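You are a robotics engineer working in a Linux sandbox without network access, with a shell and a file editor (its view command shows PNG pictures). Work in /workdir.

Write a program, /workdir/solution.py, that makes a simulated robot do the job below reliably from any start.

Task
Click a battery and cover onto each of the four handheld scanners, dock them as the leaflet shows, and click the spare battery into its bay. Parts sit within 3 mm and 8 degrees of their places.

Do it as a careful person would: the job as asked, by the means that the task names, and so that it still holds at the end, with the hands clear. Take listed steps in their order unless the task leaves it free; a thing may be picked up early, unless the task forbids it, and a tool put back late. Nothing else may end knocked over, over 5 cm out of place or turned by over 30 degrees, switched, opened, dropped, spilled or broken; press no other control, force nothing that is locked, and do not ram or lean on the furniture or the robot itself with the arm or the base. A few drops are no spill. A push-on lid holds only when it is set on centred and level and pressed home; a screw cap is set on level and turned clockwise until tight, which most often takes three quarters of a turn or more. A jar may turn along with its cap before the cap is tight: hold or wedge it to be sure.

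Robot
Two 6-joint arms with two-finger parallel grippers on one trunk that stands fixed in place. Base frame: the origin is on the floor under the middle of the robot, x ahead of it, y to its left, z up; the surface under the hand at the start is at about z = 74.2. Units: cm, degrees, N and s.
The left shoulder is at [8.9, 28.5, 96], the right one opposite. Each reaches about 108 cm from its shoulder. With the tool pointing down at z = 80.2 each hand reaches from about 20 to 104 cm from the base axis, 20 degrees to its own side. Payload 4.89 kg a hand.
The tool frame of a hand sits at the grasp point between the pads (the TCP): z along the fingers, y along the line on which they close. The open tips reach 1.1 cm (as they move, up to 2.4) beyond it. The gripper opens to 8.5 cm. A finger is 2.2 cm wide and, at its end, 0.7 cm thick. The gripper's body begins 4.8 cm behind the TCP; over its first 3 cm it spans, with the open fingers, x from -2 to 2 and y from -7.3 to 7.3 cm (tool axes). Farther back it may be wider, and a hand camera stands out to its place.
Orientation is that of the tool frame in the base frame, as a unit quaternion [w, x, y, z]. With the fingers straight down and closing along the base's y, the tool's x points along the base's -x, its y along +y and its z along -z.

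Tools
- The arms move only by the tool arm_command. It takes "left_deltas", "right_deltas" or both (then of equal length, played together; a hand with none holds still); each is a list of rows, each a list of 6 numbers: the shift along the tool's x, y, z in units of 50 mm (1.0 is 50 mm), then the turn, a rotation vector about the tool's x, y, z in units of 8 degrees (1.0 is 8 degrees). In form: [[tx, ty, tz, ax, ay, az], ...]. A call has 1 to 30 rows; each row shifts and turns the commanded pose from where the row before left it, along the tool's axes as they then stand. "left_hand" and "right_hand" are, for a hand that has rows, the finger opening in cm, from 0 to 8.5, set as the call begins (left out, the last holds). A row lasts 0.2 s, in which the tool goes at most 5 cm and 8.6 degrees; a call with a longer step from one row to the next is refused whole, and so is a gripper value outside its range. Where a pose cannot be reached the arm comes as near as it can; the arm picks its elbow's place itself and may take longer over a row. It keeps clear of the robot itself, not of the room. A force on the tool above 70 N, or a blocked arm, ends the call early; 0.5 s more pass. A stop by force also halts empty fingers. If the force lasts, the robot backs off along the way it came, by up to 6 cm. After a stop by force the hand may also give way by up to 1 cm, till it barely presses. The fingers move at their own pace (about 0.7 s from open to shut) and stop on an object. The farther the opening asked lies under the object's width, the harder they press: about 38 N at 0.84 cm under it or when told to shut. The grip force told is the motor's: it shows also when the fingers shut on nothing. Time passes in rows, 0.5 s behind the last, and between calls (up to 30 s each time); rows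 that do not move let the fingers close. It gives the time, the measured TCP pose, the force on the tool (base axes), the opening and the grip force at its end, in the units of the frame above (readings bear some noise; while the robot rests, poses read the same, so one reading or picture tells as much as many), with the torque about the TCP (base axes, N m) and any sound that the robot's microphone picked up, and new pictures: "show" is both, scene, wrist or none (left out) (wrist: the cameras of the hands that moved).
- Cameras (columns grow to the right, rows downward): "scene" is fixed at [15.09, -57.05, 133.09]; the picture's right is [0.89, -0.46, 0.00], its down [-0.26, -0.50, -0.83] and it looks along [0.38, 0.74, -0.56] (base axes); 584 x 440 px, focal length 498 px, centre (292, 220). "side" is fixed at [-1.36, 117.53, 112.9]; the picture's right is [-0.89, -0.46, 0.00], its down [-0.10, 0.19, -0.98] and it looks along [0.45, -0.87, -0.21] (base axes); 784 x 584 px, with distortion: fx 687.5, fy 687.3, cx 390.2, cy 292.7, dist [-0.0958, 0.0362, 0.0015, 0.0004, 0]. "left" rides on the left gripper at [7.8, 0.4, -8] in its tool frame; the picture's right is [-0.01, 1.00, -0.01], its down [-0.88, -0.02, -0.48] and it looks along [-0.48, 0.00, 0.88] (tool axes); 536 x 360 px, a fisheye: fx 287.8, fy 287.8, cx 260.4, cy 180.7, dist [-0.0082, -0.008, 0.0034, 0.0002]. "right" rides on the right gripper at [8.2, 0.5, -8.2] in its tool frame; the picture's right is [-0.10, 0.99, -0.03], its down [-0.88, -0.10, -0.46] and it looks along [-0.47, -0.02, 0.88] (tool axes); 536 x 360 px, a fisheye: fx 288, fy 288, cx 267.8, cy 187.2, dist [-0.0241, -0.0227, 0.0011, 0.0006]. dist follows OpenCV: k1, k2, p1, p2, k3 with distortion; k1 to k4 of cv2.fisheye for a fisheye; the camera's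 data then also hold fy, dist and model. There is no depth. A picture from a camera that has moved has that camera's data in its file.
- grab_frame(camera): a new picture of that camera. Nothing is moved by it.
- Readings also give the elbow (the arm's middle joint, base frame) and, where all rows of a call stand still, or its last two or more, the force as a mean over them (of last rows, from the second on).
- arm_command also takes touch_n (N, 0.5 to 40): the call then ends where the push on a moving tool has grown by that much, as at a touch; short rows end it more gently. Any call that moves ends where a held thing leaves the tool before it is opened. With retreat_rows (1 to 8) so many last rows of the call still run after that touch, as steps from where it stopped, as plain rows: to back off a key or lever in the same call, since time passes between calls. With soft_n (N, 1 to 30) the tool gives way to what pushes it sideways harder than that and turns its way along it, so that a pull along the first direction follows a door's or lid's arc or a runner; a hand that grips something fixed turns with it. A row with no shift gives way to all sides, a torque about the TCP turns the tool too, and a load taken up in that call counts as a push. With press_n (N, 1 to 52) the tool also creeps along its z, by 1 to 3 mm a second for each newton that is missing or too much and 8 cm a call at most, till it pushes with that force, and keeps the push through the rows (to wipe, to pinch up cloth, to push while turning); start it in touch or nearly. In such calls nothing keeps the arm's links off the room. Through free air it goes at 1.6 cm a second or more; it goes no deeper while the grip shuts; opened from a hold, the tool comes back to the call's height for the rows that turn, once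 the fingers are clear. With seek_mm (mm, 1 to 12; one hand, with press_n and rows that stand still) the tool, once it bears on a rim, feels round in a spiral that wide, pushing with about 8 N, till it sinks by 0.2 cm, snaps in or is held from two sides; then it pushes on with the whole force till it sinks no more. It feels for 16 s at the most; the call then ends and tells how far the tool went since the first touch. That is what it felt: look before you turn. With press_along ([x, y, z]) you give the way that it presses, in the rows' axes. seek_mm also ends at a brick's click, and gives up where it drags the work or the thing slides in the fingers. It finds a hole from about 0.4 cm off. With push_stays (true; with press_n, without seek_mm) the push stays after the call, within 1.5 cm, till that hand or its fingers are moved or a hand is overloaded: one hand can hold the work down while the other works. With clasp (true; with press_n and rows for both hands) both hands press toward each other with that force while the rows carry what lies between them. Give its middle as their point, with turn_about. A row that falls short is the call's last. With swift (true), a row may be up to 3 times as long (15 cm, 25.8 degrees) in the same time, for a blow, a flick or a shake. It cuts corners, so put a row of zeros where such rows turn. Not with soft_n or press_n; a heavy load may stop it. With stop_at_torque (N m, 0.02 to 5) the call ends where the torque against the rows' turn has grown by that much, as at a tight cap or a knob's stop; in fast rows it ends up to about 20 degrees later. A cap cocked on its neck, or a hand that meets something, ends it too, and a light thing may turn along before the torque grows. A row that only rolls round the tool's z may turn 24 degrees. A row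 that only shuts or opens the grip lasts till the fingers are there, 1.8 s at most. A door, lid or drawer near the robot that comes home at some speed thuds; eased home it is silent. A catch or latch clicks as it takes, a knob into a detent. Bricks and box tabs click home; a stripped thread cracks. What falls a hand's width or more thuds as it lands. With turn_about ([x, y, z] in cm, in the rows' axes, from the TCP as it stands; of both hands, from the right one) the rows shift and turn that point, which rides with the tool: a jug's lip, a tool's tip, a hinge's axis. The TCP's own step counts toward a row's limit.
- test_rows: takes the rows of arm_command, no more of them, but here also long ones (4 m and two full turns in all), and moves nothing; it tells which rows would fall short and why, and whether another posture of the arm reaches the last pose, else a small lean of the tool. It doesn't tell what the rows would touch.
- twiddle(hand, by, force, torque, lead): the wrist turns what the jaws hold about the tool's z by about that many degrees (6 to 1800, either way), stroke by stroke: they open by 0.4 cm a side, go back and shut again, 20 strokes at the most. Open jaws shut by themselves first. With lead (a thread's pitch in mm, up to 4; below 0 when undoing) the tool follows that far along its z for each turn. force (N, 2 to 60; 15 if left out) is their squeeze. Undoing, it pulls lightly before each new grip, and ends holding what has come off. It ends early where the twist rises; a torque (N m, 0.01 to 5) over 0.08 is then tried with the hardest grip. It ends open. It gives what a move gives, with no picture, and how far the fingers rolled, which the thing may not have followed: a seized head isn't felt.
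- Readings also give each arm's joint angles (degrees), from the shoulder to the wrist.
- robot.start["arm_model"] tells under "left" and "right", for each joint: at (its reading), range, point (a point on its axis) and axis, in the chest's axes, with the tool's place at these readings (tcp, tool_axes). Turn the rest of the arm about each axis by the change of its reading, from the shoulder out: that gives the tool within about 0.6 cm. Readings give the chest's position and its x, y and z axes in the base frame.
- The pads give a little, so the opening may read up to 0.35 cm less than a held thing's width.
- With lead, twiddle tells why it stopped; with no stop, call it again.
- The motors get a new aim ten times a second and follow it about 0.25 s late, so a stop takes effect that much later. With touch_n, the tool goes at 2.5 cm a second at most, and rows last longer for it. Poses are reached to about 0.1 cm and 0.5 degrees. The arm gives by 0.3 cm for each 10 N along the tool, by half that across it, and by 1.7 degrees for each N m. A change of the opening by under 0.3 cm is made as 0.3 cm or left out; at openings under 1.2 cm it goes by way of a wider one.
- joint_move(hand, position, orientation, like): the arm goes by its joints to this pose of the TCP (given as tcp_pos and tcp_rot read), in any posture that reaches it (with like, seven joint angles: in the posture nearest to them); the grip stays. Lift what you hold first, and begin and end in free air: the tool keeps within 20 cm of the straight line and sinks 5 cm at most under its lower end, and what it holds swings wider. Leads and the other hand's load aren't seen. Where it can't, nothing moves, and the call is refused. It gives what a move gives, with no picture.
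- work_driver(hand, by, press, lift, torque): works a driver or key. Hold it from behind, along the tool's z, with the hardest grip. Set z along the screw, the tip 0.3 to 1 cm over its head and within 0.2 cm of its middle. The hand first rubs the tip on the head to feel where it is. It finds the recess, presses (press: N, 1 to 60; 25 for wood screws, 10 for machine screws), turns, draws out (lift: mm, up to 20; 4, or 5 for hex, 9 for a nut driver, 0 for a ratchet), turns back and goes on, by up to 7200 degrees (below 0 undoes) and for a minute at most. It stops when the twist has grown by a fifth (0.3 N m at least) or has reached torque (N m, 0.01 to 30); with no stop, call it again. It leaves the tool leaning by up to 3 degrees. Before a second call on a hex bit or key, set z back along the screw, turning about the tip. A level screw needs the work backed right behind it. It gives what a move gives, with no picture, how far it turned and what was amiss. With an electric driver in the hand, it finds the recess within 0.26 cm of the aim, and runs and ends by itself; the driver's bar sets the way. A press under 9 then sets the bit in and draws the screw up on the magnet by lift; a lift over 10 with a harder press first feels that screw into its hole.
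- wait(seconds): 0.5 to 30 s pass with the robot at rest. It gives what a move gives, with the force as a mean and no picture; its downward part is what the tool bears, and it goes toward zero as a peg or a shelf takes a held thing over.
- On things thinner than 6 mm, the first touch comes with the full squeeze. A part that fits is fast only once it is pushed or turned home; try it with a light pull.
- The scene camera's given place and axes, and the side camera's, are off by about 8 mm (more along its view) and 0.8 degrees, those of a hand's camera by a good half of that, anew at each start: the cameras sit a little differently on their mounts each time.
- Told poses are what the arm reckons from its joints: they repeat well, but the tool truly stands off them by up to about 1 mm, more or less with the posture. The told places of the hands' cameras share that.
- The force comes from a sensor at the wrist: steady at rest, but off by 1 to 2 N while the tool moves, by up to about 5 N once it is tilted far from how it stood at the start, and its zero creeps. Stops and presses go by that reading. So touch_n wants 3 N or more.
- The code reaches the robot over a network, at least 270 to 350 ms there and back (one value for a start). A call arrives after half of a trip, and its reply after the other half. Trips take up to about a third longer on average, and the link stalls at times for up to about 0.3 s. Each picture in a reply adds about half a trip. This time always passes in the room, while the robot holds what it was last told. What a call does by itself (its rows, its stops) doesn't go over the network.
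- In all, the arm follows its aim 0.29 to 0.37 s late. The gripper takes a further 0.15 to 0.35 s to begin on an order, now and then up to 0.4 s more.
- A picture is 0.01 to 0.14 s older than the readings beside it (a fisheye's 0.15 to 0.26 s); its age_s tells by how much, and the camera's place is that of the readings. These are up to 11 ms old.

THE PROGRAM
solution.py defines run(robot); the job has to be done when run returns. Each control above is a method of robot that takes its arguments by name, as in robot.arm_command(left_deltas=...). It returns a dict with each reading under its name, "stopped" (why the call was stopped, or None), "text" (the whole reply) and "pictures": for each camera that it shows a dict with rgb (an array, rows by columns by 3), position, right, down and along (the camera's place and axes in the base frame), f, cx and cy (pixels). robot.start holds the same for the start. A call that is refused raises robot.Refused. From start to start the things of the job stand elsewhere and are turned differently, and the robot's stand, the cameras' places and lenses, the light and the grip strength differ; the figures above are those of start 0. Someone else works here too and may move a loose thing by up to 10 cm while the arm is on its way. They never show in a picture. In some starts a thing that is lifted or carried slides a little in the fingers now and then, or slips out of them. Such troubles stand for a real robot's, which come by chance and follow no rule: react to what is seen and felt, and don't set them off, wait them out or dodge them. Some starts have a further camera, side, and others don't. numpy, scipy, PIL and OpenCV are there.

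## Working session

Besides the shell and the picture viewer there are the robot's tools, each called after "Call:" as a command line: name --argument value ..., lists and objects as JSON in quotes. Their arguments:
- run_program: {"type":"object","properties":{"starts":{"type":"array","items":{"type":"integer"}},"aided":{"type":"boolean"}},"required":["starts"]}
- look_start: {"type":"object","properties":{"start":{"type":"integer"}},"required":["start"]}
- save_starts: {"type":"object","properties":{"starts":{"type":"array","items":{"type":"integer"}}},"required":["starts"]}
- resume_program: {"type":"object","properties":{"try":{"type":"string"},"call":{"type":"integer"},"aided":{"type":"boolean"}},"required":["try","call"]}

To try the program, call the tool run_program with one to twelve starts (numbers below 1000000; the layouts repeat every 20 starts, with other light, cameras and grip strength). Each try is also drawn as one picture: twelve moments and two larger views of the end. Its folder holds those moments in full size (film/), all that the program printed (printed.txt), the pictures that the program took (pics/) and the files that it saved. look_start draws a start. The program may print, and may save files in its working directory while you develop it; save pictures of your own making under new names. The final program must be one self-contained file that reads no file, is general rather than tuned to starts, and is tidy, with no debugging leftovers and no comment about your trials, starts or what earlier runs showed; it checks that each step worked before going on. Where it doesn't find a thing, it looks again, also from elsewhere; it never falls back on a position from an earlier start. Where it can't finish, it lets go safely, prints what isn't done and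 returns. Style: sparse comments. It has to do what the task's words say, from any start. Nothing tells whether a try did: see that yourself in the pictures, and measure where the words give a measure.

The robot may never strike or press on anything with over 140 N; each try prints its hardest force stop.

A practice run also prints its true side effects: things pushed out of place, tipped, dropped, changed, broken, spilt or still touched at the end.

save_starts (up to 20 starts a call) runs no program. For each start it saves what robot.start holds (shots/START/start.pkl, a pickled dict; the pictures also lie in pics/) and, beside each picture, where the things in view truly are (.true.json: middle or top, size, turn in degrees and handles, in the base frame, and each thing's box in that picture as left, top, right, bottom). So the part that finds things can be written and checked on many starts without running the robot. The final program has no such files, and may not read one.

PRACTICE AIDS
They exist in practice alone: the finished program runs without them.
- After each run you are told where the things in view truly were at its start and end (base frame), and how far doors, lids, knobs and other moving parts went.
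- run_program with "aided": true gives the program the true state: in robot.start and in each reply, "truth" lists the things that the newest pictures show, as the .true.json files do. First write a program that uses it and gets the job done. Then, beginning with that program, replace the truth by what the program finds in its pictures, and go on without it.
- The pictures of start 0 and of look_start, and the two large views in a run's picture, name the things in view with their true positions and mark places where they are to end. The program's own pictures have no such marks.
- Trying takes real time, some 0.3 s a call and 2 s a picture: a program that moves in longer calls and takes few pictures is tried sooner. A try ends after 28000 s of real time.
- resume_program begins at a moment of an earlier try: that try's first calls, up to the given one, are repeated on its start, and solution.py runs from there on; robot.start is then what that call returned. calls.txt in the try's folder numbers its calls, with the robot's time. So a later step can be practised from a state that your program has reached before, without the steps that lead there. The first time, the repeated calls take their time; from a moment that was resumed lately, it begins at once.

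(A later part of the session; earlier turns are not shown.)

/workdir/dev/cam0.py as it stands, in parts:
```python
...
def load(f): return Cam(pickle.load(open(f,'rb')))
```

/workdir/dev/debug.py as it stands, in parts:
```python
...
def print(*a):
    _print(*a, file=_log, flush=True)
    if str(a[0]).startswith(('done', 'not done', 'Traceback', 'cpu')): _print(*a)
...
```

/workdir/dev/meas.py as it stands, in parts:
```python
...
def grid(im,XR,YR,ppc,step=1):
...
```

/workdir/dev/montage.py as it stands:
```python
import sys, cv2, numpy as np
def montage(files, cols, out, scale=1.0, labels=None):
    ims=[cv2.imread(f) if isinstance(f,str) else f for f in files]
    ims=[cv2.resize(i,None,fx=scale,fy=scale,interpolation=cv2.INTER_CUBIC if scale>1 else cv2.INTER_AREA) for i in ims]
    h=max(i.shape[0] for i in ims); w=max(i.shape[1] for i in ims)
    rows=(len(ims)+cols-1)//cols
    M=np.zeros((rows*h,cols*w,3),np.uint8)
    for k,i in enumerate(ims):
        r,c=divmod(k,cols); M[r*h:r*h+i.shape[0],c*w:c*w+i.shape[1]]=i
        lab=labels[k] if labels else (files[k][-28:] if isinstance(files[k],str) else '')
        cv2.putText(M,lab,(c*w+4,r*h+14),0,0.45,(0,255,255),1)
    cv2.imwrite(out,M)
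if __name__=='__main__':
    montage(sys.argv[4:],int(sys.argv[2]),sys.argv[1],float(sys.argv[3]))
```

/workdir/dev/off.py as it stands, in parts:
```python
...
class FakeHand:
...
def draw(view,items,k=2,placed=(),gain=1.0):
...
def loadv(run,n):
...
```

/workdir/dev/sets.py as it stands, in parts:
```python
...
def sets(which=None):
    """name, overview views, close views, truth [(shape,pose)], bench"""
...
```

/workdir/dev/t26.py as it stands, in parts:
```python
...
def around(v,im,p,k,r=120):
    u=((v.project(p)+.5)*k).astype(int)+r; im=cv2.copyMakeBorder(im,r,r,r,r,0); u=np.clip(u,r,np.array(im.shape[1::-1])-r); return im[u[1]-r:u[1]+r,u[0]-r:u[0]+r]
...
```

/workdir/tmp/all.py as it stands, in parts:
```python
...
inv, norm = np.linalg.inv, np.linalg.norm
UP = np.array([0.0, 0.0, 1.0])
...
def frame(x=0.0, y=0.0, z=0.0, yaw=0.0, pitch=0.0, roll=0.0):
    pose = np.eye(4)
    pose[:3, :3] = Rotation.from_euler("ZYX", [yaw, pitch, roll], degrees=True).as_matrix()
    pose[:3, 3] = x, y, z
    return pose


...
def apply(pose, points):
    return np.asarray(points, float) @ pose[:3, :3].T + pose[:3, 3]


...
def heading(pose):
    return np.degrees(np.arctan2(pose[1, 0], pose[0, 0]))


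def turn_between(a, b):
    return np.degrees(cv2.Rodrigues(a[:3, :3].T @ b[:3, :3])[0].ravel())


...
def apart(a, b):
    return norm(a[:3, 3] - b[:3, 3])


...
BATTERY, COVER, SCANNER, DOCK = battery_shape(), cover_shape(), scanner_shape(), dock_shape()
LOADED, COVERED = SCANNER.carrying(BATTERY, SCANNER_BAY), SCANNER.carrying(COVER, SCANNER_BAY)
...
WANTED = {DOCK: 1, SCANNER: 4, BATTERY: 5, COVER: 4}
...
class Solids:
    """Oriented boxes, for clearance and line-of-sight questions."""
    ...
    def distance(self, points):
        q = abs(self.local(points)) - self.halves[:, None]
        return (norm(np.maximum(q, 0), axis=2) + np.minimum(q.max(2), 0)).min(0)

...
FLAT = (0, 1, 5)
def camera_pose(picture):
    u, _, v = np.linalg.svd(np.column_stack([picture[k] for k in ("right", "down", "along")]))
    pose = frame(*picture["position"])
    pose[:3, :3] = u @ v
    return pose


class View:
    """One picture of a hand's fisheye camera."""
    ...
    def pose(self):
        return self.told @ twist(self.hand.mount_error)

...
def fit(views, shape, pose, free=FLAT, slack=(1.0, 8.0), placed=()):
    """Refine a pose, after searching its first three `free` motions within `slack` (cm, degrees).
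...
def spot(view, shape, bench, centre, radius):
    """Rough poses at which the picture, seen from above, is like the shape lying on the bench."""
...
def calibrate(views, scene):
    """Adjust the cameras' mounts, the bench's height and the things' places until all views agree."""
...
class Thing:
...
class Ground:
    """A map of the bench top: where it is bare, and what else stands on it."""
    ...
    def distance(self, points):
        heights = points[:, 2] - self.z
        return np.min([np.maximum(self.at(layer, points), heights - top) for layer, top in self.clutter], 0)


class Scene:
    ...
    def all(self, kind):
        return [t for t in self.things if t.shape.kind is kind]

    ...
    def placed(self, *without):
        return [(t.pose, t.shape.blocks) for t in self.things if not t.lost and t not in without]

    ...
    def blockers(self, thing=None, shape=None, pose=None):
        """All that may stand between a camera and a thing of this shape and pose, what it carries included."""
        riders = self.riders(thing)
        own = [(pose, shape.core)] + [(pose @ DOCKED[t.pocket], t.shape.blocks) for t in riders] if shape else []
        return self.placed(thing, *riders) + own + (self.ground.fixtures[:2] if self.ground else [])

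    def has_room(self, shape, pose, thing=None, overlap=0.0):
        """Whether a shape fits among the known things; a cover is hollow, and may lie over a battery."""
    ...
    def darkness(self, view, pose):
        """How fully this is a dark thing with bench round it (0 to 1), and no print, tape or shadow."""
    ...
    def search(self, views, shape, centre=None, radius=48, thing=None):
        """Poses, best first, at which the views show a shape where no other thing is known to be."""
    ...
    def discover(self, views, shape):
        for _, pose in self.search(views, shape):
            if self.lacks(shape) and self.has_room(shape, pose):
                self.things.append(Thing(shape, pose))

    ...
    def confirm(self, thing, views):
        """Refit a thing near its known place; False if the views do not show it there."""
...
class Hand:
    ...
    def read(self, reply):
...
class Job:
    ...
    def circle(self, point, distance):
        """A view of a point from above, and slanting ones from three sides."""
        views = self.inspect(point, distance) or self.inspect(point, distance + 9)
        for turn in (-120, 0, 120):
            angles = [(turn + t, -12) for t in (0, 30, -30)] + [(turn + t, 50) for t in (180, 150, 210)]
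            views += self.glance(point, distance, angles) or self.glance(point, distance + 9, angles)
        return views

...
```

View /workdir/tmp/m1.png

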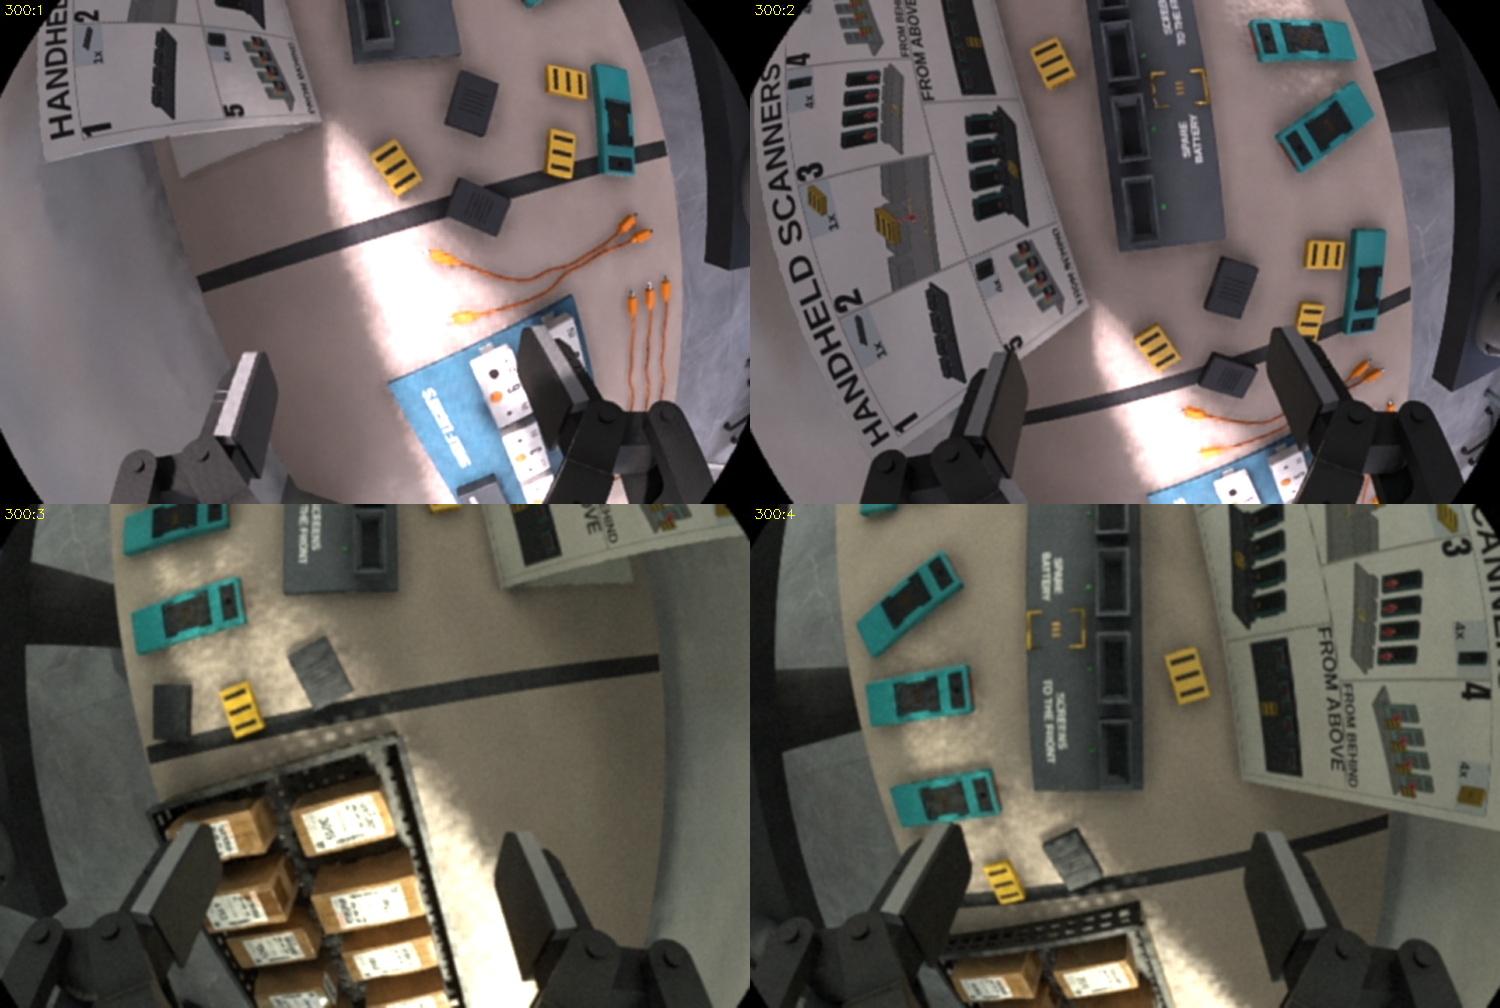

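```bash
cd /workdir/dev && export OMP_NUM_THREADS=1 && cat > t45.py <<'E'
from t26 import *
# lean measured vs truth at each straighten look
for d in sorted(glob.glob('../runs/'+sys.argv[1])):
    r=d[8:]
    try: L=open(d+'/log.txt').read().split('\n')
    except FileNotFoundError: continue
    out=[]
    for a,b in zip(L,L[1:]):
        m=re.search(r'straighten COVERED\(([-\d.]+),([-\d.]+)',a); n=re.match(r'\s+v(\d+) confirm',b)
        if not (m and n): continue
        v,sc=loadv(r,int(n[1])); sc.confirm(sc.dock,[v]); th=min(sc.all(SCANNER),key=lambda t:norm(t.pose[:2,3]-(float(m[1]),float(m[2]))))
        seat=th.pose; pose,sup,_=fit([v], COVERED, seat, (2, 3, 0, 1, 5), (0.7, 6), sc.blockers(th, COVERED, seat))
        u=min((u for u in v.truth if u['name']=='handheld scanner'),key=lambda u:norm(u['centre']-seat[:3,3]))
        out.append(f"v{n[1]}p{th.pocket}:{turn_between(seat,pose)[0]:.1f}/{90-u['tilt']}")
    print(r,' '.join(out),'END',re.findall(r'\], (\d+)\)',next(l for l in L if l.startswith('tilts'))),flush=True)
E
python3 t45.py '036_start30[127]'; python3 t45.py '03[34]*'
```

```text
036_start301 v50p0:0.3/0 v51p1:0.3/0 v52p2:0.2/0 v53p3:0.2/0 v57p0:0.3/0 v58p1:0.3/0 v59p2:0.2/0 v60p3:2.6/-2 v61p3:-5.4/5 END ['90', '85', '90', '90']
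036_start302 v49p0:6.0/-5 v50p0:0.4/0 v51p1:2.3/-2 v52p1:0.4/0 v53p2:5.9/-5 v54p2:0.4/0 v55p3:2.4/-2 v56p3:0.4/0 v60p0:1.2/-1 v61p0:0.4/0 v62p1:0.4/0 v63p2:2.1/-2 v64p2:0.4/0 v65p3:0.4/0 END ['90', '90', '90', '90']
036_start307 v49p0:5.9/-5 v50p0:0.4/0 v51p1:5.8/-5 v52p1:0.3/0 v53p2:5.6/-5 v54p2:0.2/0 v55p3:5.6/-5 v56p3:0.1/0 v60p0:0.4/0 v61p1:0.4/0 v62p2:0.2/0 v63p3:0.1/0 END ['90', '90', '90', '90']
033_start260 v55p0:0.2/0 v56p1:0.2/0 v57p2:0.2/0 v58p3:0.2/0 v62p0:0.2/0 v63p1:0.2/0 v64p2:0.2/0 v65p3:0.1/0 END ['90', '90', '90', '90']
033_start261 v56p0:0.1/0 v57p1:0.1/0 v58p2:-0.0/0 v59p3:-0.0/0 v63p0:0.1/0 v64p1:0.1/0 v65p2:-0.0/0 v66p3:-0.0/0 END ['90', '90', '90', '90']
033_start262 v49p0:0.2/0 v50p1:0.3/0 v51p2:0.2/0 v52p3:0.2/0 v56p0:0.2/0 v57p1:0.2/0 v58p2:0.2/0 v59p3:0.2/0 END ['90', '90', '90', '90']
033_start263 v50p0:0.1/0 v51p1:0.1/0 v52p2:0.1/0 v53p3:0.0/0 v57p0:0.1/0 v58p1:0.1/0 v59p2:0.1/0 v60p3:0.1/0 END ['90', '90', '90', '90']
033_start264 v50p0:0.1/0 v51p1:0.3/0 v52p2:0.2/0 v53p3:0.2/0 v57p0:0.2/0 v58p1:0.1/0 v59p2:0.2/0 v60p3:0.2/0 END ['90', '90', '90', '90']
033_start265 v50p0:2.6/-2 v51p0:0.2/0 v52p1:5.9/-5 v53p1:0.3/0 v54p2:6.1/-5 v55p2:0.3/0 v56p3:1.8/-1 v57p3:0.3/0 END ['90', '91', '90', '91']
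033_start266 v52p0:0.3/0 v53p1:0.3/0 v54p2:0.3/0 v55p3:0.3/0 v59p0:0.3/0 v60p1:0.3/0 v61p2:0.3/0 v62p3:0.4/0 END ['90', '90', '90', '90']
033_start267 v49p0:0.2/0 v50p1:2.1/-2 v51p1:0.2/0 v52p2:0.1/0 v53p3:0.2/0 v57p0:0.2/0 v58p1:0.2/0 v59p2:0.1/0 v60p3:0.2/0 END ['90', '90', '90', '90']
033_start268 v51p0:1.0/-1 v52p0:0.2/0 v53p1:5.6/-5 v54p1:0.1/0 v55p2:5.7/-5 v56p2:0.2/0 v57p3:5.7/-5 v58p3:0.2/0 v62p0:0.2/0 v63p1:1.5/-1 v64p1:0.2/0 v65p2:1.5/-1 v66p2:0.2/0 v67p3:0.9/-1 END ['91', '90', '90', '91']
033_start269 v64p0:0.2/0 v65p1:0.1/0 v66p2:-0.2/0 v67p3:3.2/-4 v68p3:1.1/0 v69p3:1.0/0 v70p3:1.0/0 v74p0:0.1/0 v75p1:0.1/0 v76p2:-0.1/0 v77p3:1.1/0 v78p3:0.7/0 END ['90', '90', '90', '90']
033_start270 v53p0:0.3/0 v54p1:0.3/0 v55p2:0.4/0 v56p3:0.3/0 v60p0:0.3/0 v61p1:0.3/0 v62p2:0.3/0 v63p3:0.3/0 END ['90', '90', '90', '90']
033_start273 v51p0:2.0/-2 v52p0:0.2/0 v53p1:2.3/-2 v54p1:0.2/0 v55p2:2.1/-2 v56p2:0.2/0 v57p3:2.0/-2 v58p3:0.2/0 v62p0:0.2/0 v63p1:0.2/0 v64p2:0.2/0 v65p3:1.7/-1 v66p3:0.3/0 END ['90', '90', '90', '90']
034_start271 v99p0:1.4/-1 v100p0:0.2/0 v101p1:1.5/-1 v102p1:0.2/0 v103p2:5.7/-5 v104p2:0.2/0 v105p3:5.7/-5 v106p3:0.3/0 v110p0:0.2/0 v111p1:0.2/0 v112p2:0.3/0 v113p3:2.0/-2 v114p3:0.2/0 END ['90', '90', '90', '90']
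034_start272 v94p0:5.7/-5 v95p0:0.4/0 v96p1:2.0/-2 v97p1:0.3/0 v98p2:5.7/-5 v99p2:0.3/0 v100p3:2.3/-2 v101p3:0.2/0 v105p0:1.7/-1 v106p0:0.3/0 v107p1:0.3/0 v108p2:0.3/0 v109p3:0.2/0 END ['90', '90', '90', '90']
034_start274 v76p0:0.2/0 v77p1:0.2/0 v78p2:0.4/0 v79p3:0.2/0 v83p0:0.2/0 v84p1:0.2/0 v85p2:0.2/0 v86p3:0.2/0 END ['90', '90', '90', '90']
034_start275 v89p0:0.3/0 v90p1:0.3/0 v91p2:2.4/-2 v92p2:0.4/0 v93p3:2.7/-2 v94p3:0.4/0 v103p0:0.3/0 v104p1:0.3/0 v105p2:0.3/0 v106p3:0.3/0 END ['90', '90', '90', '90']
034_start276 v101p0:5.9/-5 v102p0:0.5/0 v103p1:2.7/-2 v104p1:0.5/0 v105p2:5.9/-5 v106p2:0.5/0 v107p3:2.1/-2 v108p3:0.4/0 v113p0:0.4/0 v114p1:0.5/0 v115p2:3.1/-3 v116p2:0.4/0 v117p3:0.4/0 END ['90', '90', '90', '90']
034_start277 v91p0:1.5/-1 v92p0:0.1/0 v93p1:5.6/-5 v94p1:0.1/0 v95p2:2.1/-2 v96p2:0.0/0 v97p3:5.8/-5 v98p3:0.4/0 v102p0:0.1/0 v103p1:2.1/-2 v104p1:0.1/0 v105p2:0.1/0 v106p3:1.9/-1 v107p3:0.5/0 END ['90', '90', '90', '90']
034_start278 v93p0:5.9/-5 v94p0:0.3/0 v95p1:2.8/-2 v96p1:0.3/0 v97p2:2.3/-2 v98p2:0.3/0 v99p3:2.6/-2 v100p3:0.3/0 v110p0:0.3/0 v111p1:0.3/0 v112p2:0.3/0 v113p3:0.3/0 END ['90', '90', '90', '90']
034_start279 v85p0:5.9/-5 v86p0:0.4/0 v87p1:6.0/-5 v88p1:0.3/0 v89p2:6.1/-5 v90p2:0.3/0 v91p3:6.0/-5 v92p3:0.4/0 v102p0:0.9/0 v103p1:6.1/-5 v104p1:0.4/0 v105p2:2.2/-2 v106p2:0.4/0 v107p3:2.4/-2 v108p3:0.3/0 END ['90', '90', '95', '90']
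034_start281  END ['0', '0', '0', '0']
034_start285 v92p0:5.5/-5 v93p0:0.1/0 v94p1:5.6/-5 v95p1:0.1/0 v96p2:1.5/-1 v97p2:0.1/0 v98p3:5.6/-5 v99p3:0.1/0 v109p0:0.2/0 v110p1:0.2/0 v111p2:0.8/-1 v112p3:0.1/0 END ['90', '90', '91', '90']
```

```bash
cd /workdir/dev && export OMP_NUM_THREADS=1 && cat sets.py; cat sv.py | head -30; cat > t46.py <<'E'
from t26 import *
def gmap(sc,T=()):
    g=sc.ground; im=np.zeros((*g.bare.shape,3),np.uint8); im[g.bare]=(120,120,120); im[g.clutter[1][0]<0]=(0,160,255); im[g.clutter[0][0]<0]=(0,0,255); im[(g.room<0)&(g.clutter[1][0]>=0)]//=2; im[(g.room<0),0]+=60
    im[Solids(sc.placed()).distance(g.grid.reshape(-1,3)+.5*UP).reshape(g.bare.shape)<0]=(0,255,0)
    for sh,p in T:
        if sh is COVER: cv2.circle(im,tuple(((p[:2,3]-g.grid[0,0,:2])*2).astype(int)),2,(255,255,0),-1)
    return cv2.resize(im.transpose(1,0,2)[::-1,::-1][30:-40],None,fx=2,fy=2,interpolation=cv2.INTER_NEAREST)
if __name__=='__main__':
    r='036_start300'; v,sc=loadv(r,13); ov=[loadv(r,i)[0] for i in range(1,5)]
    for w in ov: w.hand.mount_error=v.d['mounts'][w.hand.name]
    sc.ground=None; sc.ground=Ground(ov,sc); q=frame(64.5,-18.2,sc.bench,28); ims=[gmap(sc)]
    for w in ov[2:]:
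        pl=sc.blockers(None,COVER,q); p,su,sh=fit([w],COVER,q,FLAT,(.3,2),pl)
        print(su,sh,sc.darkness(w,p),sc.has_room(COVER,p),[(round(float(a),2),round(apart(b,q),1)) for a,b in spot(w,COVER,sc.bench,q[:2,3],8)][:3]); ims.append(around(w,draw(w,[(COVER,p)],3,pl,1.),p[:3,3],3,187))
    cv2.imwrite('../tmp/m1.png',np.hstack(ims))
E
python3 t46.py
```

```text
from off import *
def sets(which=None):
    """name, overview views, close views, truth [(shape,pose)], bench"""
    for s in range(100,120):
        if which and s not in which: continue
        V,T,bench,H=survey_set(s)
        yield s,[V[n] for n in ('l0','l1','r0','r1')],[V[h+str(i)] for h in 'lr' for i in (3,4,5,6)],T,bench
    done=set()
    for d in sorted(glob.glob('../runs/0[1-9]?_start*')):
        s=int(d.split('start')[1])
        if s in done or (which and s not in which) or not glob.glob(d+'/v012.pkl') or not glob.glob(d+'/v001.pkl') or not glob.glob(d+'/log.txt'): continue
        done.add(s); log=open(d+'/log.txt').read().split('\n'); k=4*sum('overview' in l for l in log[1:3])
        H={n:FakeHand(n) for n in ('left','right')}; T=[]
        def L(n):
            p=pickle.load(open(f'{d}/v{n:03d}.pkl','rb')); v=View(p,H[p['hand']],p['tcp'],p['opening'])
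            for t in p['truth'] or []:
                if t['name'] in NAMES and not any(np.hypot(*(np.array(t['centre'][:2])-o['centre'][:2]))<1 for o in T): T.append(t)
            return v
        ov=[L(n) for n in range(1,5)]; cl=[L(n) for n in range(k+1,k+9)]
        if not T: continue
        bench=np.mean([t['foot_top_z'][0] for t in T])
        yield s,ov,cl,[(NAMES[t['name']],frame(*t['centre'][:2],bench,t['yaw'])) for t in T],bench
from off import *
# sv.py run cols scale gain marks n n n
run,cols,k,gain,marks=sys.argv[1],int(sys.argv[2]),float(sys.argv[3]),float(sys.argv[4]),int(sys.argv[5]); ims=[]
for a in sys.argv[6:]:
    r,n=(a.split(':') if ':' in a else (run,a))
    v,sc=loadv(r,int(n))
    ims.append(draw(v,[(t.shape,t.pose) for t in sc.things if not t.lost] if marks else [],k=k,placed=sc.placed() if sc.things else (),gain=gain))
montage(ims,cols,'../tmp/m1.png',1,sys.argv[6:])
0.8082191780821918 1.0 0.2693775318287038 True [(0.73, np.float64(1.0)), (0.68, np.float64(1.1)), (0.66, np.float64(1.0))]
0.6302521008403361 1.0 0.062020760995370364 True [(0.73, np.float64(1.6)), (0.73, np.float64(1.1)), (0.68, np.float64(1.4))]
```

View /workdir/tmp/m1.png

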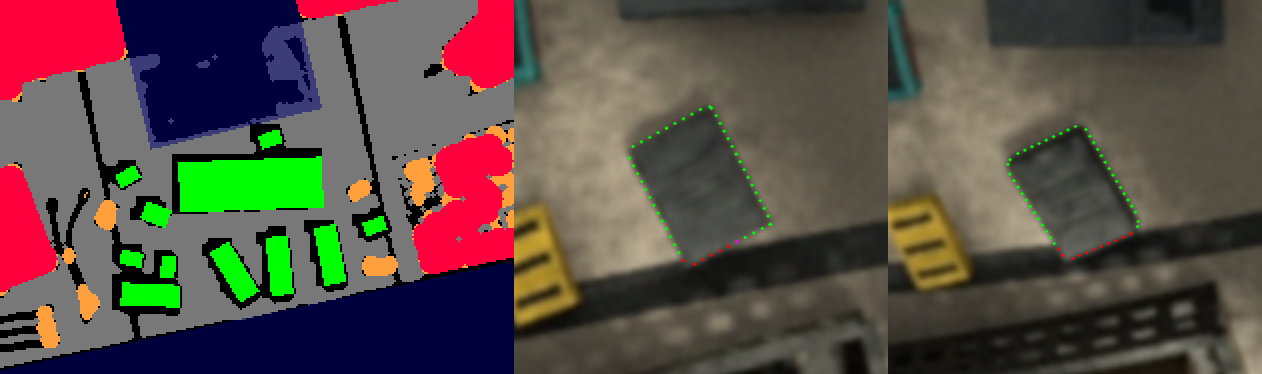

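Call:
save_starts --starts '[400,401,402,403,404,405,406,407,408,409,410,411,412,413,414,415,416,417,418,419]'

```text
shots/400: start.pkl, pics/000_scene.true.json, pics/000_right.true.json, pics/000_left.true.json, pics/000_side.true.json
shots/401: start.pkl, pics/000_scene.true.json, pics/000_right.true.json, pics/000_left.true.json, pics/000_side.true.json
shots/402: start.pkl, pics/000_scene.true.json, pics/000_right.true.json, pics/000_left.true.json, pics/000_side.true.json
shots/403: start.pkl, pics/000_scene.true.json, pics/000_right.true.json, pics/000_left.true.json, pics/000_side.true.json
shots/404: start.pkl, pics/000_scene.true.json, pics/000_right.true.json, pics/000_left.true.json, pics/000_side.true.json
shots/405: start.pkl, pics/000_scene.true.json, pics/000_right.true.json, pics/000_left.true.json, pics/000_side.true.json
shots/406: start.pkl, pics/000_scene.true.json, pics/000_right.true.json, pics/000_left.true.json, pics/000_side.true.json
shots/407: start.pkl, pics/000_scene.true.json, pics/000_right.true.json, pics/000_left.true.json, pics/000_side.true.json
shots/408: start.pkl, pics/000_scene.true.json, pics/000_right.true.json, pics/000_left.true.json, pics/000_side.true.json
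shots/409: start.pkl, pics/000_scene.true.json, pics/000_right.true.json, pics/000_left.true.json, pics/000_side.true.json
shots/410: start.pkl, pics/000_scene.true.json, pics/000_right.true.json, pics/000_left.true.json, pics/000_side.true.json
shots/411: start.pkl, pics/000_scene.true.json, pics/000_right.true.json, pics/000_left.true.json, pics/000_side.true.json
shots/412: start.pkl, pics/000_scene.true.json, pics/000_right.true.json, pics/000_left.true.json, pics/000_side.true.json
shots/413: start.pkl, pics/000_scene.true.json, pics/000_right.true.json, pics/000_left.true.json, pics/000_side.true.json
shots/414: start.pkl, pics/000_scene.true.json, pics/000_right.true.json, pics/000_left.true.json, pics/000_side.true.json
shots/415: start.pkl, pics/000_scene.true.json, pics/000_right.true.json, pics/000_left.true.json, pics/000_side.true.json
shots/416: start.pkl, pics/000_scene.true.json, pics/000_right.true.json, pics/000_left.true.json, pics/000_side.true.json
shots/417: start.pkl, pics/000_scene.true.json, pics/000_right.true.json, pics/000_left.true.json, pics/000_side.true.json
shots/418: start.pkl, pics/000_scene.true.json, pics/000_right.true.json, pics/000_left.true.json, pics/000_side.true.json
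shots/419: start.pkl, pics/000_scene.true.json, pics/000_right.true.json, pics/000_left.true.json, pics/000_side.true.json
```

```bash
cd /workdir/dev && cat > t47.py <<'E'
import glob,cv2,numpy as np,json,re
from montage import montage
F={}
for f in glob.glob('../shots/*/pics/000_scene.png')+glob.glob('../runs/*/pics/000_scene.png'):
    F[int(re.search(r'(\d+)/pics',f)[1])]=f
print(len(F)); ks=sorted(k for k in F if k>=200)
ims=[cv2.resize(cv2.imread(F[k])[60:400,60:584],(160,104),interpolation=cv2.INTER_AREA) for k in ks]
montage(ims,10,'../tmp/m1.png',1,[str(k) for k in ks])
E
python3 t47.py
```

```text
139
```

View /workdir/tmp/m1.png

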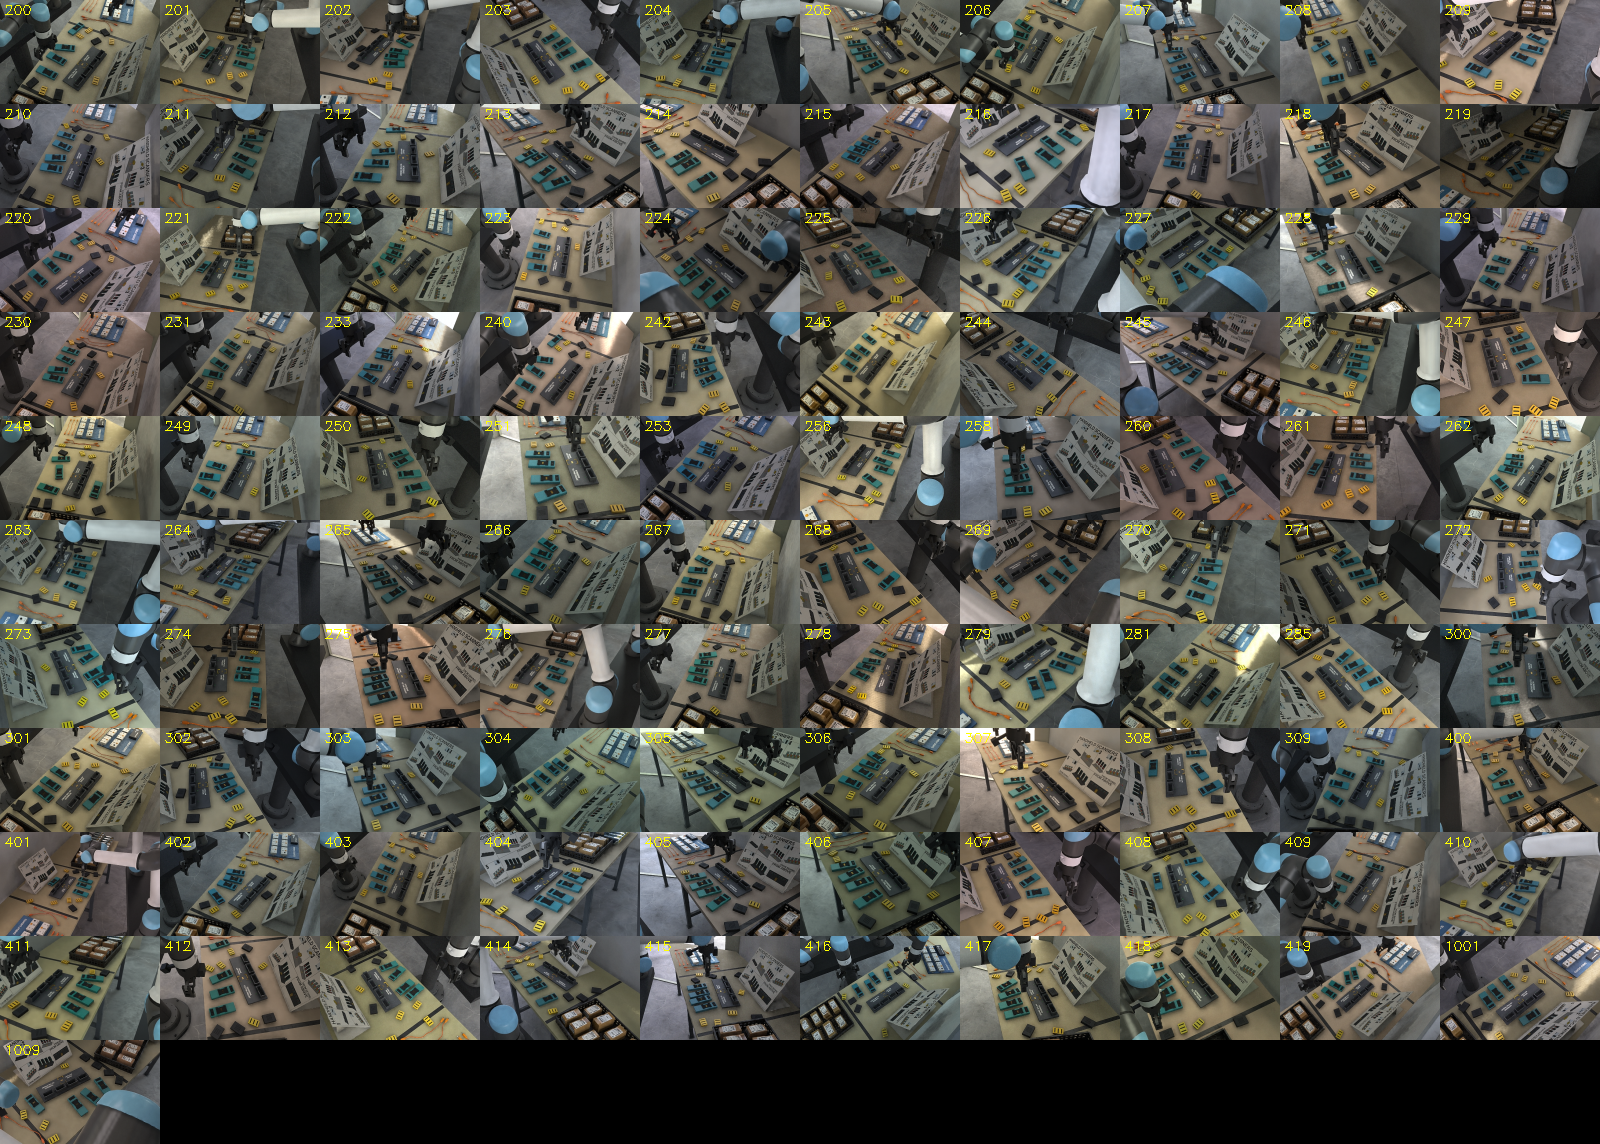

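```bash
cd /workdir/dev && python3 - <<'E'
import glob,json,numpy as np
fs=sorted(glob.glob('../runs/035_start300/pics/*.json'),key=lambda f:int(f.split('/')[-1].split('_')[0]))[4:]
s=''
P=[]
for f in fs:
    d=json.load(open(f)); p=np.array(d['position']); P.append((f.split('/')[-1],p.round(),np.round(d['along'],2)))
    s+='O' if p[2]>112 else 'c' if p[2]>96.5 else 'i'
print(s); print(len(s))
import re
k=[m.start() for m in re.finditer('OOOOc',s)]; print(k)
for a,b in zip(k,k[1:]):
    if s[a:b].count('O')<16:
        for x in P[b-6:b+1]: print(x)
E
```

```text
OOOOcccccccciiiiiOOOOiiiiiOOOOiiiiOOOOOOOOcccccccciiiOOOOiiiiOOOOiiiiiiOOOOOOOOcccccccciiiiiOOOOiiiiiOOOOiiiiOOOOOOOOcccccccciiiiiiOOOOiiiiOOOOiiiiiiOOOOOOOOcccccccciiiiOOOOiiiOOOOiiiiiiiOOOOOOOOcccccccciiiOOOOiiiiiiOOOOOOOOcccccccciiiiOOOOiiiiiiiOOOOiiOOOOOOOOcccccccciiiiiiiOOOOiiOOOOiiOOOOOOOOcccccccciiiOOOOiiiiOOOOiiiOOOOOOOOcccccccciiiiiOOOOiiiiOOOOiiiOOOOOOOOcccccccciiiiiOOOOiiiOOOOiiOOOOOOOOcccccccciiiOOOOiiiiiOOOOiiiiOOOOOOOOcccccccciiiiiOOOOiiiiiiOOOOiiiOOOOOOOOcccccccciiiiiOOOOiiiiOOOOiOOOO
504
[0, 38, 75, 113, 153, 191, 220, 257, 292, 326, 362, 396, 432, 470]
('549_right.json', array([ 72., -61.,  95.]), array([ 0.2 , -0.12, -0.97]))
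('551_right.json', array([ 59., -40.,  94.]), array([ 0.47, -0.1 , -0.88]))
('554_left.json', array([ 60.,  48., 117.]), array([ 0.02,  0.21, -0.98]))
('556_left.json', array([ 60.,  26., 117.]), array([ 0.01,  0.22, -0.98]))
('559_right.json', array([ 61., -25., 117.]), array([-0.  , -0.24, -0.97]))
('561_right.json', array([ 60.,  -3., 117.]), array([-0.  , -0.24, -0.97]))
('566_left.json', array([ 76.,  35., 117.]), array([ 0.01,  0.21, -0.98]))
```

```bash
cd /workdir/dev && sed -n 558,567p ../runs/035_start300/calls.txt | cut -c1-300; cat > ../solution.py <<'E'
def run(robot):
    print(robot.start['text'][:1200])
    for c in ('scene','left'): robot.grab_frame(camera=c)
E
```

```text
558 1828.0 s arm_command
559 1828.3 s grab_frame
560 1833.5 s arm_command
561 1833.9 s grab_frame
562 1840.3 s arm_command
563 1840.6 s grab_frame
564 1844.5 s arm_command
565 1844.8 s grab_frame
566 1849.7 s arm_command
567 1850.0 s grab_frame
```

```bash
cd /workdir/dev && n=$(grep grab ../runs/035_start300/calls.txt | sed -n 220p | cut -d' ' -f1); sed -n "$((n-12)),$((n+7))p" ../runs/035_start300/calls.txt | cut -c1-200
```

```text
494 1593.4 s grab_frame
495 1596.8 s arm_command
496 1597.1 s grab_frame
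497 1600.8 s arm_command
498 1605.0 s arm_command
499 1605.3 s grab_frame
500 1607.9 s arm_command
501 1608.2 s grab_frame
502 1613.2 s arm_command
503 1618.2 s arm_command
504 1618.6 s grab_frame
505 1621.1 s arm_command
506 1621.6 s grab_frame
507 1650.2 s arm_command
508 1656.5 s arm_command
509 1660.2 s arm_command
510 1660.5 s grab_frame
511 1663.1 s arm_command
512 1663.4 s grab_frame
513 1668.8 s arm_command
```

Call:
resume_program --try "035_start300" --call 508

```text
start 300: the program ran to its end; ended at 1658 s after 2 calls; force stops 1, the hardest at 70 N; side effects: hs leaflet is still touched; picture: runs/038_start300/film.png
truly, at the start (base frame, cm): charging dock middle [65.8, 8.7, 76.3], turned -88.0 degrees; handheld scanner middle [38.2, 33.9, 75.3], turned -3.0 degrees; handheld scanner middle [43.9, 12.9, 75.3], turned -58.0 degrees; handheld scanner middle [45.5, 1.6, 75.3], turned -84.0 degrees; handheld scanner middle [48.2, -11.1, 75.3], turned -79.0 degrees; scanner battery middle [67.8, 39.5, 74.8], turned 29.0 degrees; scanner battery middle [47.3, 38.6, 74.8], turned -11.0 degrees; scanner battery middle [55.3, -22.2, 74.8], turned 20.0 degrees; scanner battery middle [77.1, 3.8, 74.8], turned -161.0 degrees; scanner battery middle [45.3, 29.4, 74.8], turned 83.0 degrees; battery cover middle [46.1, -22.3, 75.0], turned -4.0 degrees; battery cover middle [58.3, 32.5, 75.0], turned 158.0 degrees; battery cover middle [64.5, -18.2, 75.0], turned 28.0 degrees; battery cover middle [58.7, 44.7, 75.0], turned 63.0 degrees; orange plug middle [63.4, 50.3, 74.8], turned -114.0 degrees; orange lead middle [49.8, 52.4, 74.5]
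truly, at the end (base frame, cm): charging dock middle [65.8, 8.7, 76.3], turned -88.0 degrees; handheld scanner middle [38.2, 33.9, 75.3], turned -3.0 degrees; handheld scanner middle [43.9, 12.9, 75.3], turned -58.0 degrees; handheld scanner middle [45.5, 1.6, 75.3], turned -84.0 degrees; handheld scanner middle [48.2, -11.1, 75.3], turned -79.0 degrees; scanner battery middle [67.8, 39.5, 74.8], turned 29.0 degrees; scanner battery middle [47.3, 38.6, 74.8], turned -11.0 degrees; scanner battery middle [55.3, -22.2, 74.8], turned 20.0 degrees; scanner battery middle [77.1, 3.8, 74.8], turned -161.0 degrees; scanner battery middle [45.3, 29.4, 74.8], turned 83.0 degrees; battery cover middle [46.1, -22.3, 75.0], turned -4.0 degrees; battery cover middle [58.3, 32.5, 75.0], turned 158.0 degrees; battery cover middle [64.5, -18.2, 75.0], turned 28.0 degrees; battery cover middle [58.7, 44.7, 75.0], turned 63.0 degrees; scanner leaflet middle [93.7, 13.7, 87.4], turned -74.0 degrees; small parcel middle [55.6, -43.3, 78.7], turned -73.0 degrees
clock: 1656.5
left_tcp_pos: [88.89, 3.29, 87.19]
left_tcp_rot: [0.043, 0.835, -0.537, 0.113]
left_wrist_force: [-2.0, 0.2, 1.2]
left_torque: [0.0, 0.0, 0.06]
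left_opening: 8.57
left_grip_force: 0.1
left_joint angles: [14.3, 60.9, 0.0, 40.6, 112.5, 81.3, 129.6]
left_elbow: [41.8, 32.21, 116.58]
right_tcp_pos: [42.01, -55.01, 107.87]
right_tcp_rot: [0.0, 0.002, 1.0, 0.001]
right_wrist_force: [-1.0, 0.2, 0.1]
right_torque: [-0.02, -0.13, 0.0]
right_opening: 8.52
right_grip_force: 0.1
right_joint angles: [-40.4, -17.9, 0.0, 114.3, 96.3, 89.9, -40.2]
right_elbow: [-3.49, -33.01, 136.41]
left joints allow a turn about the tool's z of: [300.0, -40.0]
chest position: [-0.01, -0.0, 96.0]
chest axes: [[1.0, -0.0001, 0.0002], [0.0001, 1.0, -0.0001], [-0.0002, 0.0001, 1.0]]
stops so far: 1, the hardest at 70 N
stopped in row 28 (left hand): the force on the tool passed its limit at 70 N (the readings are from after the stop); the commanded pose is now the measured one
```

```bash
cd /workdir/dev && export OMP_NUM_THREADS=1 && cat > cal.py <<'E'
from sets import *
import os
def calsets(W=None,part=None):
    for i,(s,ov,cl,T,bench) in enumerate(sets(W)):
        if part is not None and i%2!=part: continue
        sc=Scene(); f=f'../tmp/cal_{s}.pkl'
        if os.path.exists(f):
            M,sc.bench,TH=pickle.load(open(f,'rb')); sc.calibrated=True
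            for v in ov: v.hand.mount_error=M[v.hand.name]
            sc.things=[Thing({x.name:x for x in WANTED}[n],p) for n,p in TH]
        else:
            for sh in (SCANNER,BATTERY): sc.discover(ov,sh)
            calibrate(ov+cl,sc); sc.discover(ov+cl,DOCK); calibrate(ov+cl,sc)
            pickle.dump(({v.hand.name:v.hand.mount_error for v in ov},sc.bench,[(t.shape.name,t.pose) for t in sc.things]),open(f,'wb'))
        yield s,ov,cl,T,sc
LEAF={}
for f in glob.glob('../shots/*/pics/*.true.json'):
    d=json.load(open(f)); d=d if isinstance(d,list) else d.get('things',d)
    for t in d:
        if 'leaflet' in t['name']: LEAF[int(f.split('/')[2])%20]=t
E
cat > t48.py <<'E'
from cal import *
for s,ov,cl,T,sc in calsets([int(a) for a in sys.argv[2:]],int(sys.argv[1])):
    g=Ground(ov,sc); t=LEAF.get(s%20)
    e=inv(frame(*t['centre'][:2],sc.bench,t['yaw']))@g.leaflet
    loc=apply(inv(g.leaflet),g.grid); m=(abs(loc[...,0])<20)&(loc[...,1]>1)&(loc[...,1]<8)
    print(s,e[:2,3].round(1),round(heading(e),1),'bare',round(g.bare[m].mean(),2),flush=True)
E
python3 -c "
from cal import *
print(sorted(LEAF),LEAF[0])"; (timeout 570 python3 t48.py 0 > ../tmp/a.txt 2>&1 & timeout 570 python3 t48.py 1 > ../tmp/b.txt 2>&1; wait); cat ../tmp/a.txt ../tmp/b.txt | sort -n | tr -s ' ' | paste - - - - | cut -c1-170
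```

```text
 ~^^^^^^^^^^	 ~^^^^^^^^^^	 e=inv(frame(*t['centre'][:2],sc.bench,t['yaw']))@g.leaflet	 e=inv(frame(*t['centre'][:2],sc.bench,t['yaw']))@g.leaflet
 File "/workdir/dev/t48.py", line 4, in <module>	 File "/workdir/dev/t48.py", line 4, in <module>	Traceback (most recent call last):	Traceback (most recent call last):
TypeError: 'NoneType' object is not subscriptable	TypeError: 'NoneType' object is not subscriptable		Traceback (most recent call last):
  File "<string>", line 3, in <module>
    print(sorted(LEAF),LEAF[0])
                       ~~~~^^^
KeyError: 0
```

```bash
cd /workdir/dev && export OMP_NUM_THREADS=1 && python3 - <<'E'
import glob,pickle,re
L={}
for d in sorted(glob.glob('../runs/0[23]*')):
    s=int(d.split('start')[1])%20
    if s in L: continue
    for f in sorted(glob.glob(d+'/v0*.pkl')):
        p=pickle.load(open(f,'rb'))
        t=[t for t in p.get('truth') or [] if 'leaflet' in t['name']]
        if t: L[s]=t[0]; break
print(sorted(L),L.get(0)); pickle.dump(L,open('../tmp/leaf.pkl','wb'))
E
python3 - <<'E'
s=open('cal.py').read(); open('cal.py','w').write(s[:s.index('LEAF={}')]+"LEAF=pickle.load(open('../tmp/leaf.pkl','rb'))\n")
E
cat > t48.py <<'E'
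from cal import *
for s,ov,cl,T,sc in calsets([int(a) for a in sys.argv[2:]],int(sys.argv[1])):
    g=Ground(ov,sc); e=g.leaflet
    loc=apply(inv(g.leaflet),g.grid); m=(abs(loc[...,0])<20)&(loc[...,1]>1)&(loc[...,1]<8)
    print(s,*e[:2,3].round(1),round(heading(e),1),round(g.bare[m].mean(),2),round(heading(g.front)),round(norm(g.front[:2,3]),1),round(g.fixtures[2][1][0][0][1]-10,1),flush=True)
E
cat > t48s.py <<'E'
import numpy as np,pickle
np.set_printoptions(precision=1,suppress=True,linewidth=200)
A=np.vstack([np.loadtxt(f'../tmp/{k}.txt') for k in 'ab']); L=pickle.load(open('../tmp/leaf.pkl','rb'))
for l in range(20):
    a=A[A[:,0]%20==l]; m=np.median(a,0); print(l,len(a),m[1:4],'maxdev',abs(a-m)[:,1:4].max(0),'bare',a[:,4].max(),int(a[a[:,4].argmax(),0]),'front',m[5:],abs(a-m)[:,5:].max(0),l in L and (L[l]['centre'],L[l]['yaw']))
E
(timeout 540 python3 t48.py 0 > ../tmp/a.txt 2>&1 & timeout 540 python3 t48.py 1 > ../tmp/b.txt 2>&1; wait); python3 t48s.py
```

```text
[0, 1, 2, 3, 4, 5, 6, 7, 8, 9, 10, 11, 12, 13, 14, 15, 16, 17, 18, 19] {'name': 'scanner leaflet', 'centre': [89.4, 14.7, 87.4], 'size': [42.0, 19.3, 26.5], 'yaw': -78.0, 'tilt': 0, 'foot_top_z': [74.2, 100.7]}
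0 6 [ 80.3  12.6 -78. ] maxdev [0.4 0.4 1.5] bare 0.09 300 front [-78.   33.7  71.4] [1.  0.1 0.7] ([89.4, 14.7, 87.4], -78.0)
1 7 [  94.1  -10.3 -104. ] maxdev [0.7 0.3 0. ] bare 0.02 221 front [-101.    47.9   71. ] [0.  0.2 0.6] ([103.6, -12.7, 87.4], -104.0)
2 6 [ 93.3  22.4 -81. ] maxdev [0.4 0.1 0. ] bare 0.03 102 front [-81.   48.8  71.4] [0.  0.2 0.6] ([102.5, 23.7, 87.8], -81.0)
3 5 [ 89.9  23.4 -78. ] maxdev [0.4 0.4 1.5] bare 0.02 263 front [-78.   47.   71.4] [ 1.   0.2 20.7] ([99.0, 25.5, 86.8], -78.0)
4 5 [  89.7  -13.2 -103. ] maxdev [0.8 0.4 1.5] bare 0.07 204 front [-103.    44.5   71.2] [0.  0.1 2.1] ([98.8, -15.3, 87.9], -103.0)
5 7 [  90.5  -38.5 -101. ] maxdev [0.5 0.5 1.5] bare 0.04 245 front [-104.    49.6   70.9] [0.  0.2 4.9] ([99.7, -39.7, 86.9], -101.0)
6 5 [ 80.3  -0.8 -89.5] maxdev [0.2 0.4 0.5] bare 0.01 206 front [-91.   35.1  71.6] [1.  0.1 0.4] ([89.8, -0.8, 86.4], -90.0)
7 6 [ 97.3  -3.1 -82.2] maxdev [0.4 0.5 1.2] bare 0.02 207 front [-85.   49.6  71.5] [1.  0.3 0.9] ([106.6, -1.5, 87.3], -83.0)
8 6 [ 90.3  28.7 -79.5] maxdev [0.5 0.5 1.5] bare 0.01 228 front [-81.   45.   71.8] [0.  0.2 1.2] ([99.5, 30.4, 88.0], -80.0)
9 6 [ 86.6  11.3 -80. ] maxdev [0.5 0.3 1. ] bare 0.01 109 front [-81.   41.   71.3] [1.  0.2 0.9] ([95.8, 13.0, 86.6], -80.0)
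10 5 [ 97.8 -12.8 -89. ] maxdev [0.8 0.5 1.5] bare 0.05 110 front [-89.   49.4  71.4] [0.  0.2 0.2] ([106.9, -12.3, 87.6], -88.0)
11 5 [ 85.   21.  -84.5] maxdev [0.4 0.4 1. ] bare 0.0 111 front [-86.   38.5  71.7] [1.  0.2 0.4] ([94.2, 22.1, 88.1], -84.0)
12 4 [ 95.9   7.8 -75.2] maxdev [0.4 0.5 1.2] bare 0.01 12 front [-77.   47.2  71.4] [1.  0.2 2.2] ([105.0, 10.1, 87.1], -75.0)
13 5 [ 86.   21.3 -81. ] maxdev [0.4 0.5 1.5] bare 0.02 233 front [-81.   40.4  71.8] [0.  0.2 0.5] ([95.1, 22.6, 86.5], -81.0)
14 3 [  81.8   -0.3 -104. ] maxdev [0.3 0.1 1.5] bare 0.01 274 front [-98.   35.2  71. ] [0.  0.2 0.4] ([90.6, -4.7, 86.8], -103.0)
15 3 [ 89.5  14.3 -81.5] maxdev [0.4 0.6 1.5] bare 0.01 115 front [-80.   43.8  71.5] [0.  0.3 0.4] ([98.6, 16.3, 87.3], -81.0)
16 5 [ 81.1  25.7 -76.5] maxdev [0.6 0.7 3. ] bare 0.03 276 front [-78.   36.5  71.7] [ 0.   0.1 13.1] ([90.4, 27.6, 87.0], -76.0)
17 3 [ 95.   16.9 -85.5] maxdev [0.6 0.  0. ] bare 0.0 277 front [-84.   48.6  71. ] [0.  0.1 0.7] ([104.2, 17.7, 87.0], -85.0)
18 4 [ 90.5  11.9 -74. ] maxdev [1.  0.4 3. ] bare 0.02 118 front [-83.   46.5  71.6] [1.  0.3 0.4] ([99.2, 14.3, 88.1], -74.0)
19 3 [ 80.8  27.  -76. ] maxdev [0.1 0.5 0. ] bare 0.0 279 front [-76.   38.7  71.3] [0.  0.1 0.7] ([90.2, 29.2, 87.3], -76.0)
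```

```bash
cd /workdir/dev && export OMP_NUM_THREADS=1 && cat > pv.py <<'E'
from t46 import *
def picview(f,cams,mounts,opening=8.5):
    d=json.load(open(f)); d['rgb']=cv2.imread(f[:-4]+'png')[...,::-1]; n='left' if 'left' in f.split('/')[-1] else 'right'
    h=FakeHand(n); h.mount_error=mounts[n]
    return View(d,h,camera_pose(d)@inv(cams[n]),opening)
def pics(run): return sorted(glob.glob(f'../runs/{run}/pics/*.json'),key=lambda f:int(f.split('/')[-1].split('_')[0]))[4:]
E
cat > t49.py <<'E'
from pv import *
v,sc=loadv('036_start300',19); fs=pics('035_start300'); ims=[]
O=[i for i,f in enumerate(fs) if json.load(open(f))['position'][2]>112]; G=[O[i:i+4] for i in range(0,len(O),4)]
for g in ([20],[21],[22],[20,21],[20,21,22],[0,1,2]):
    V=[picview(fs[i],v.d['cams'],v.d['mounts']) for k in g for i in G[k]]
    sc.ground=Ground(V,sc); e=sc.ground.leaflet; print(g,G[g[-1]],e[:2,3],heading(e)); ims.append(gmap(sc))
montage(ims,3,'../tmp/m1.png',1,['']*9)
E
python3 t49.py
```

```text
[20] [191, 192, 193, 194] [82.86 12.15] -75.0
[21] [206, 207, 208, 209] [82.86 12.15] -75.0
[22] [216, 217, 218, 219] [83.47 11.8 ] -75.0
[20, 21] [206, 207, 208, 209] [82.86 12.15] -75.0
[20, 21, 22] [216, 217, 218, 219] [83.35 12.28] -75.0
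[0, 1, 2] [26, 27, 28, 29] [81.15 12.73] -75.0
```

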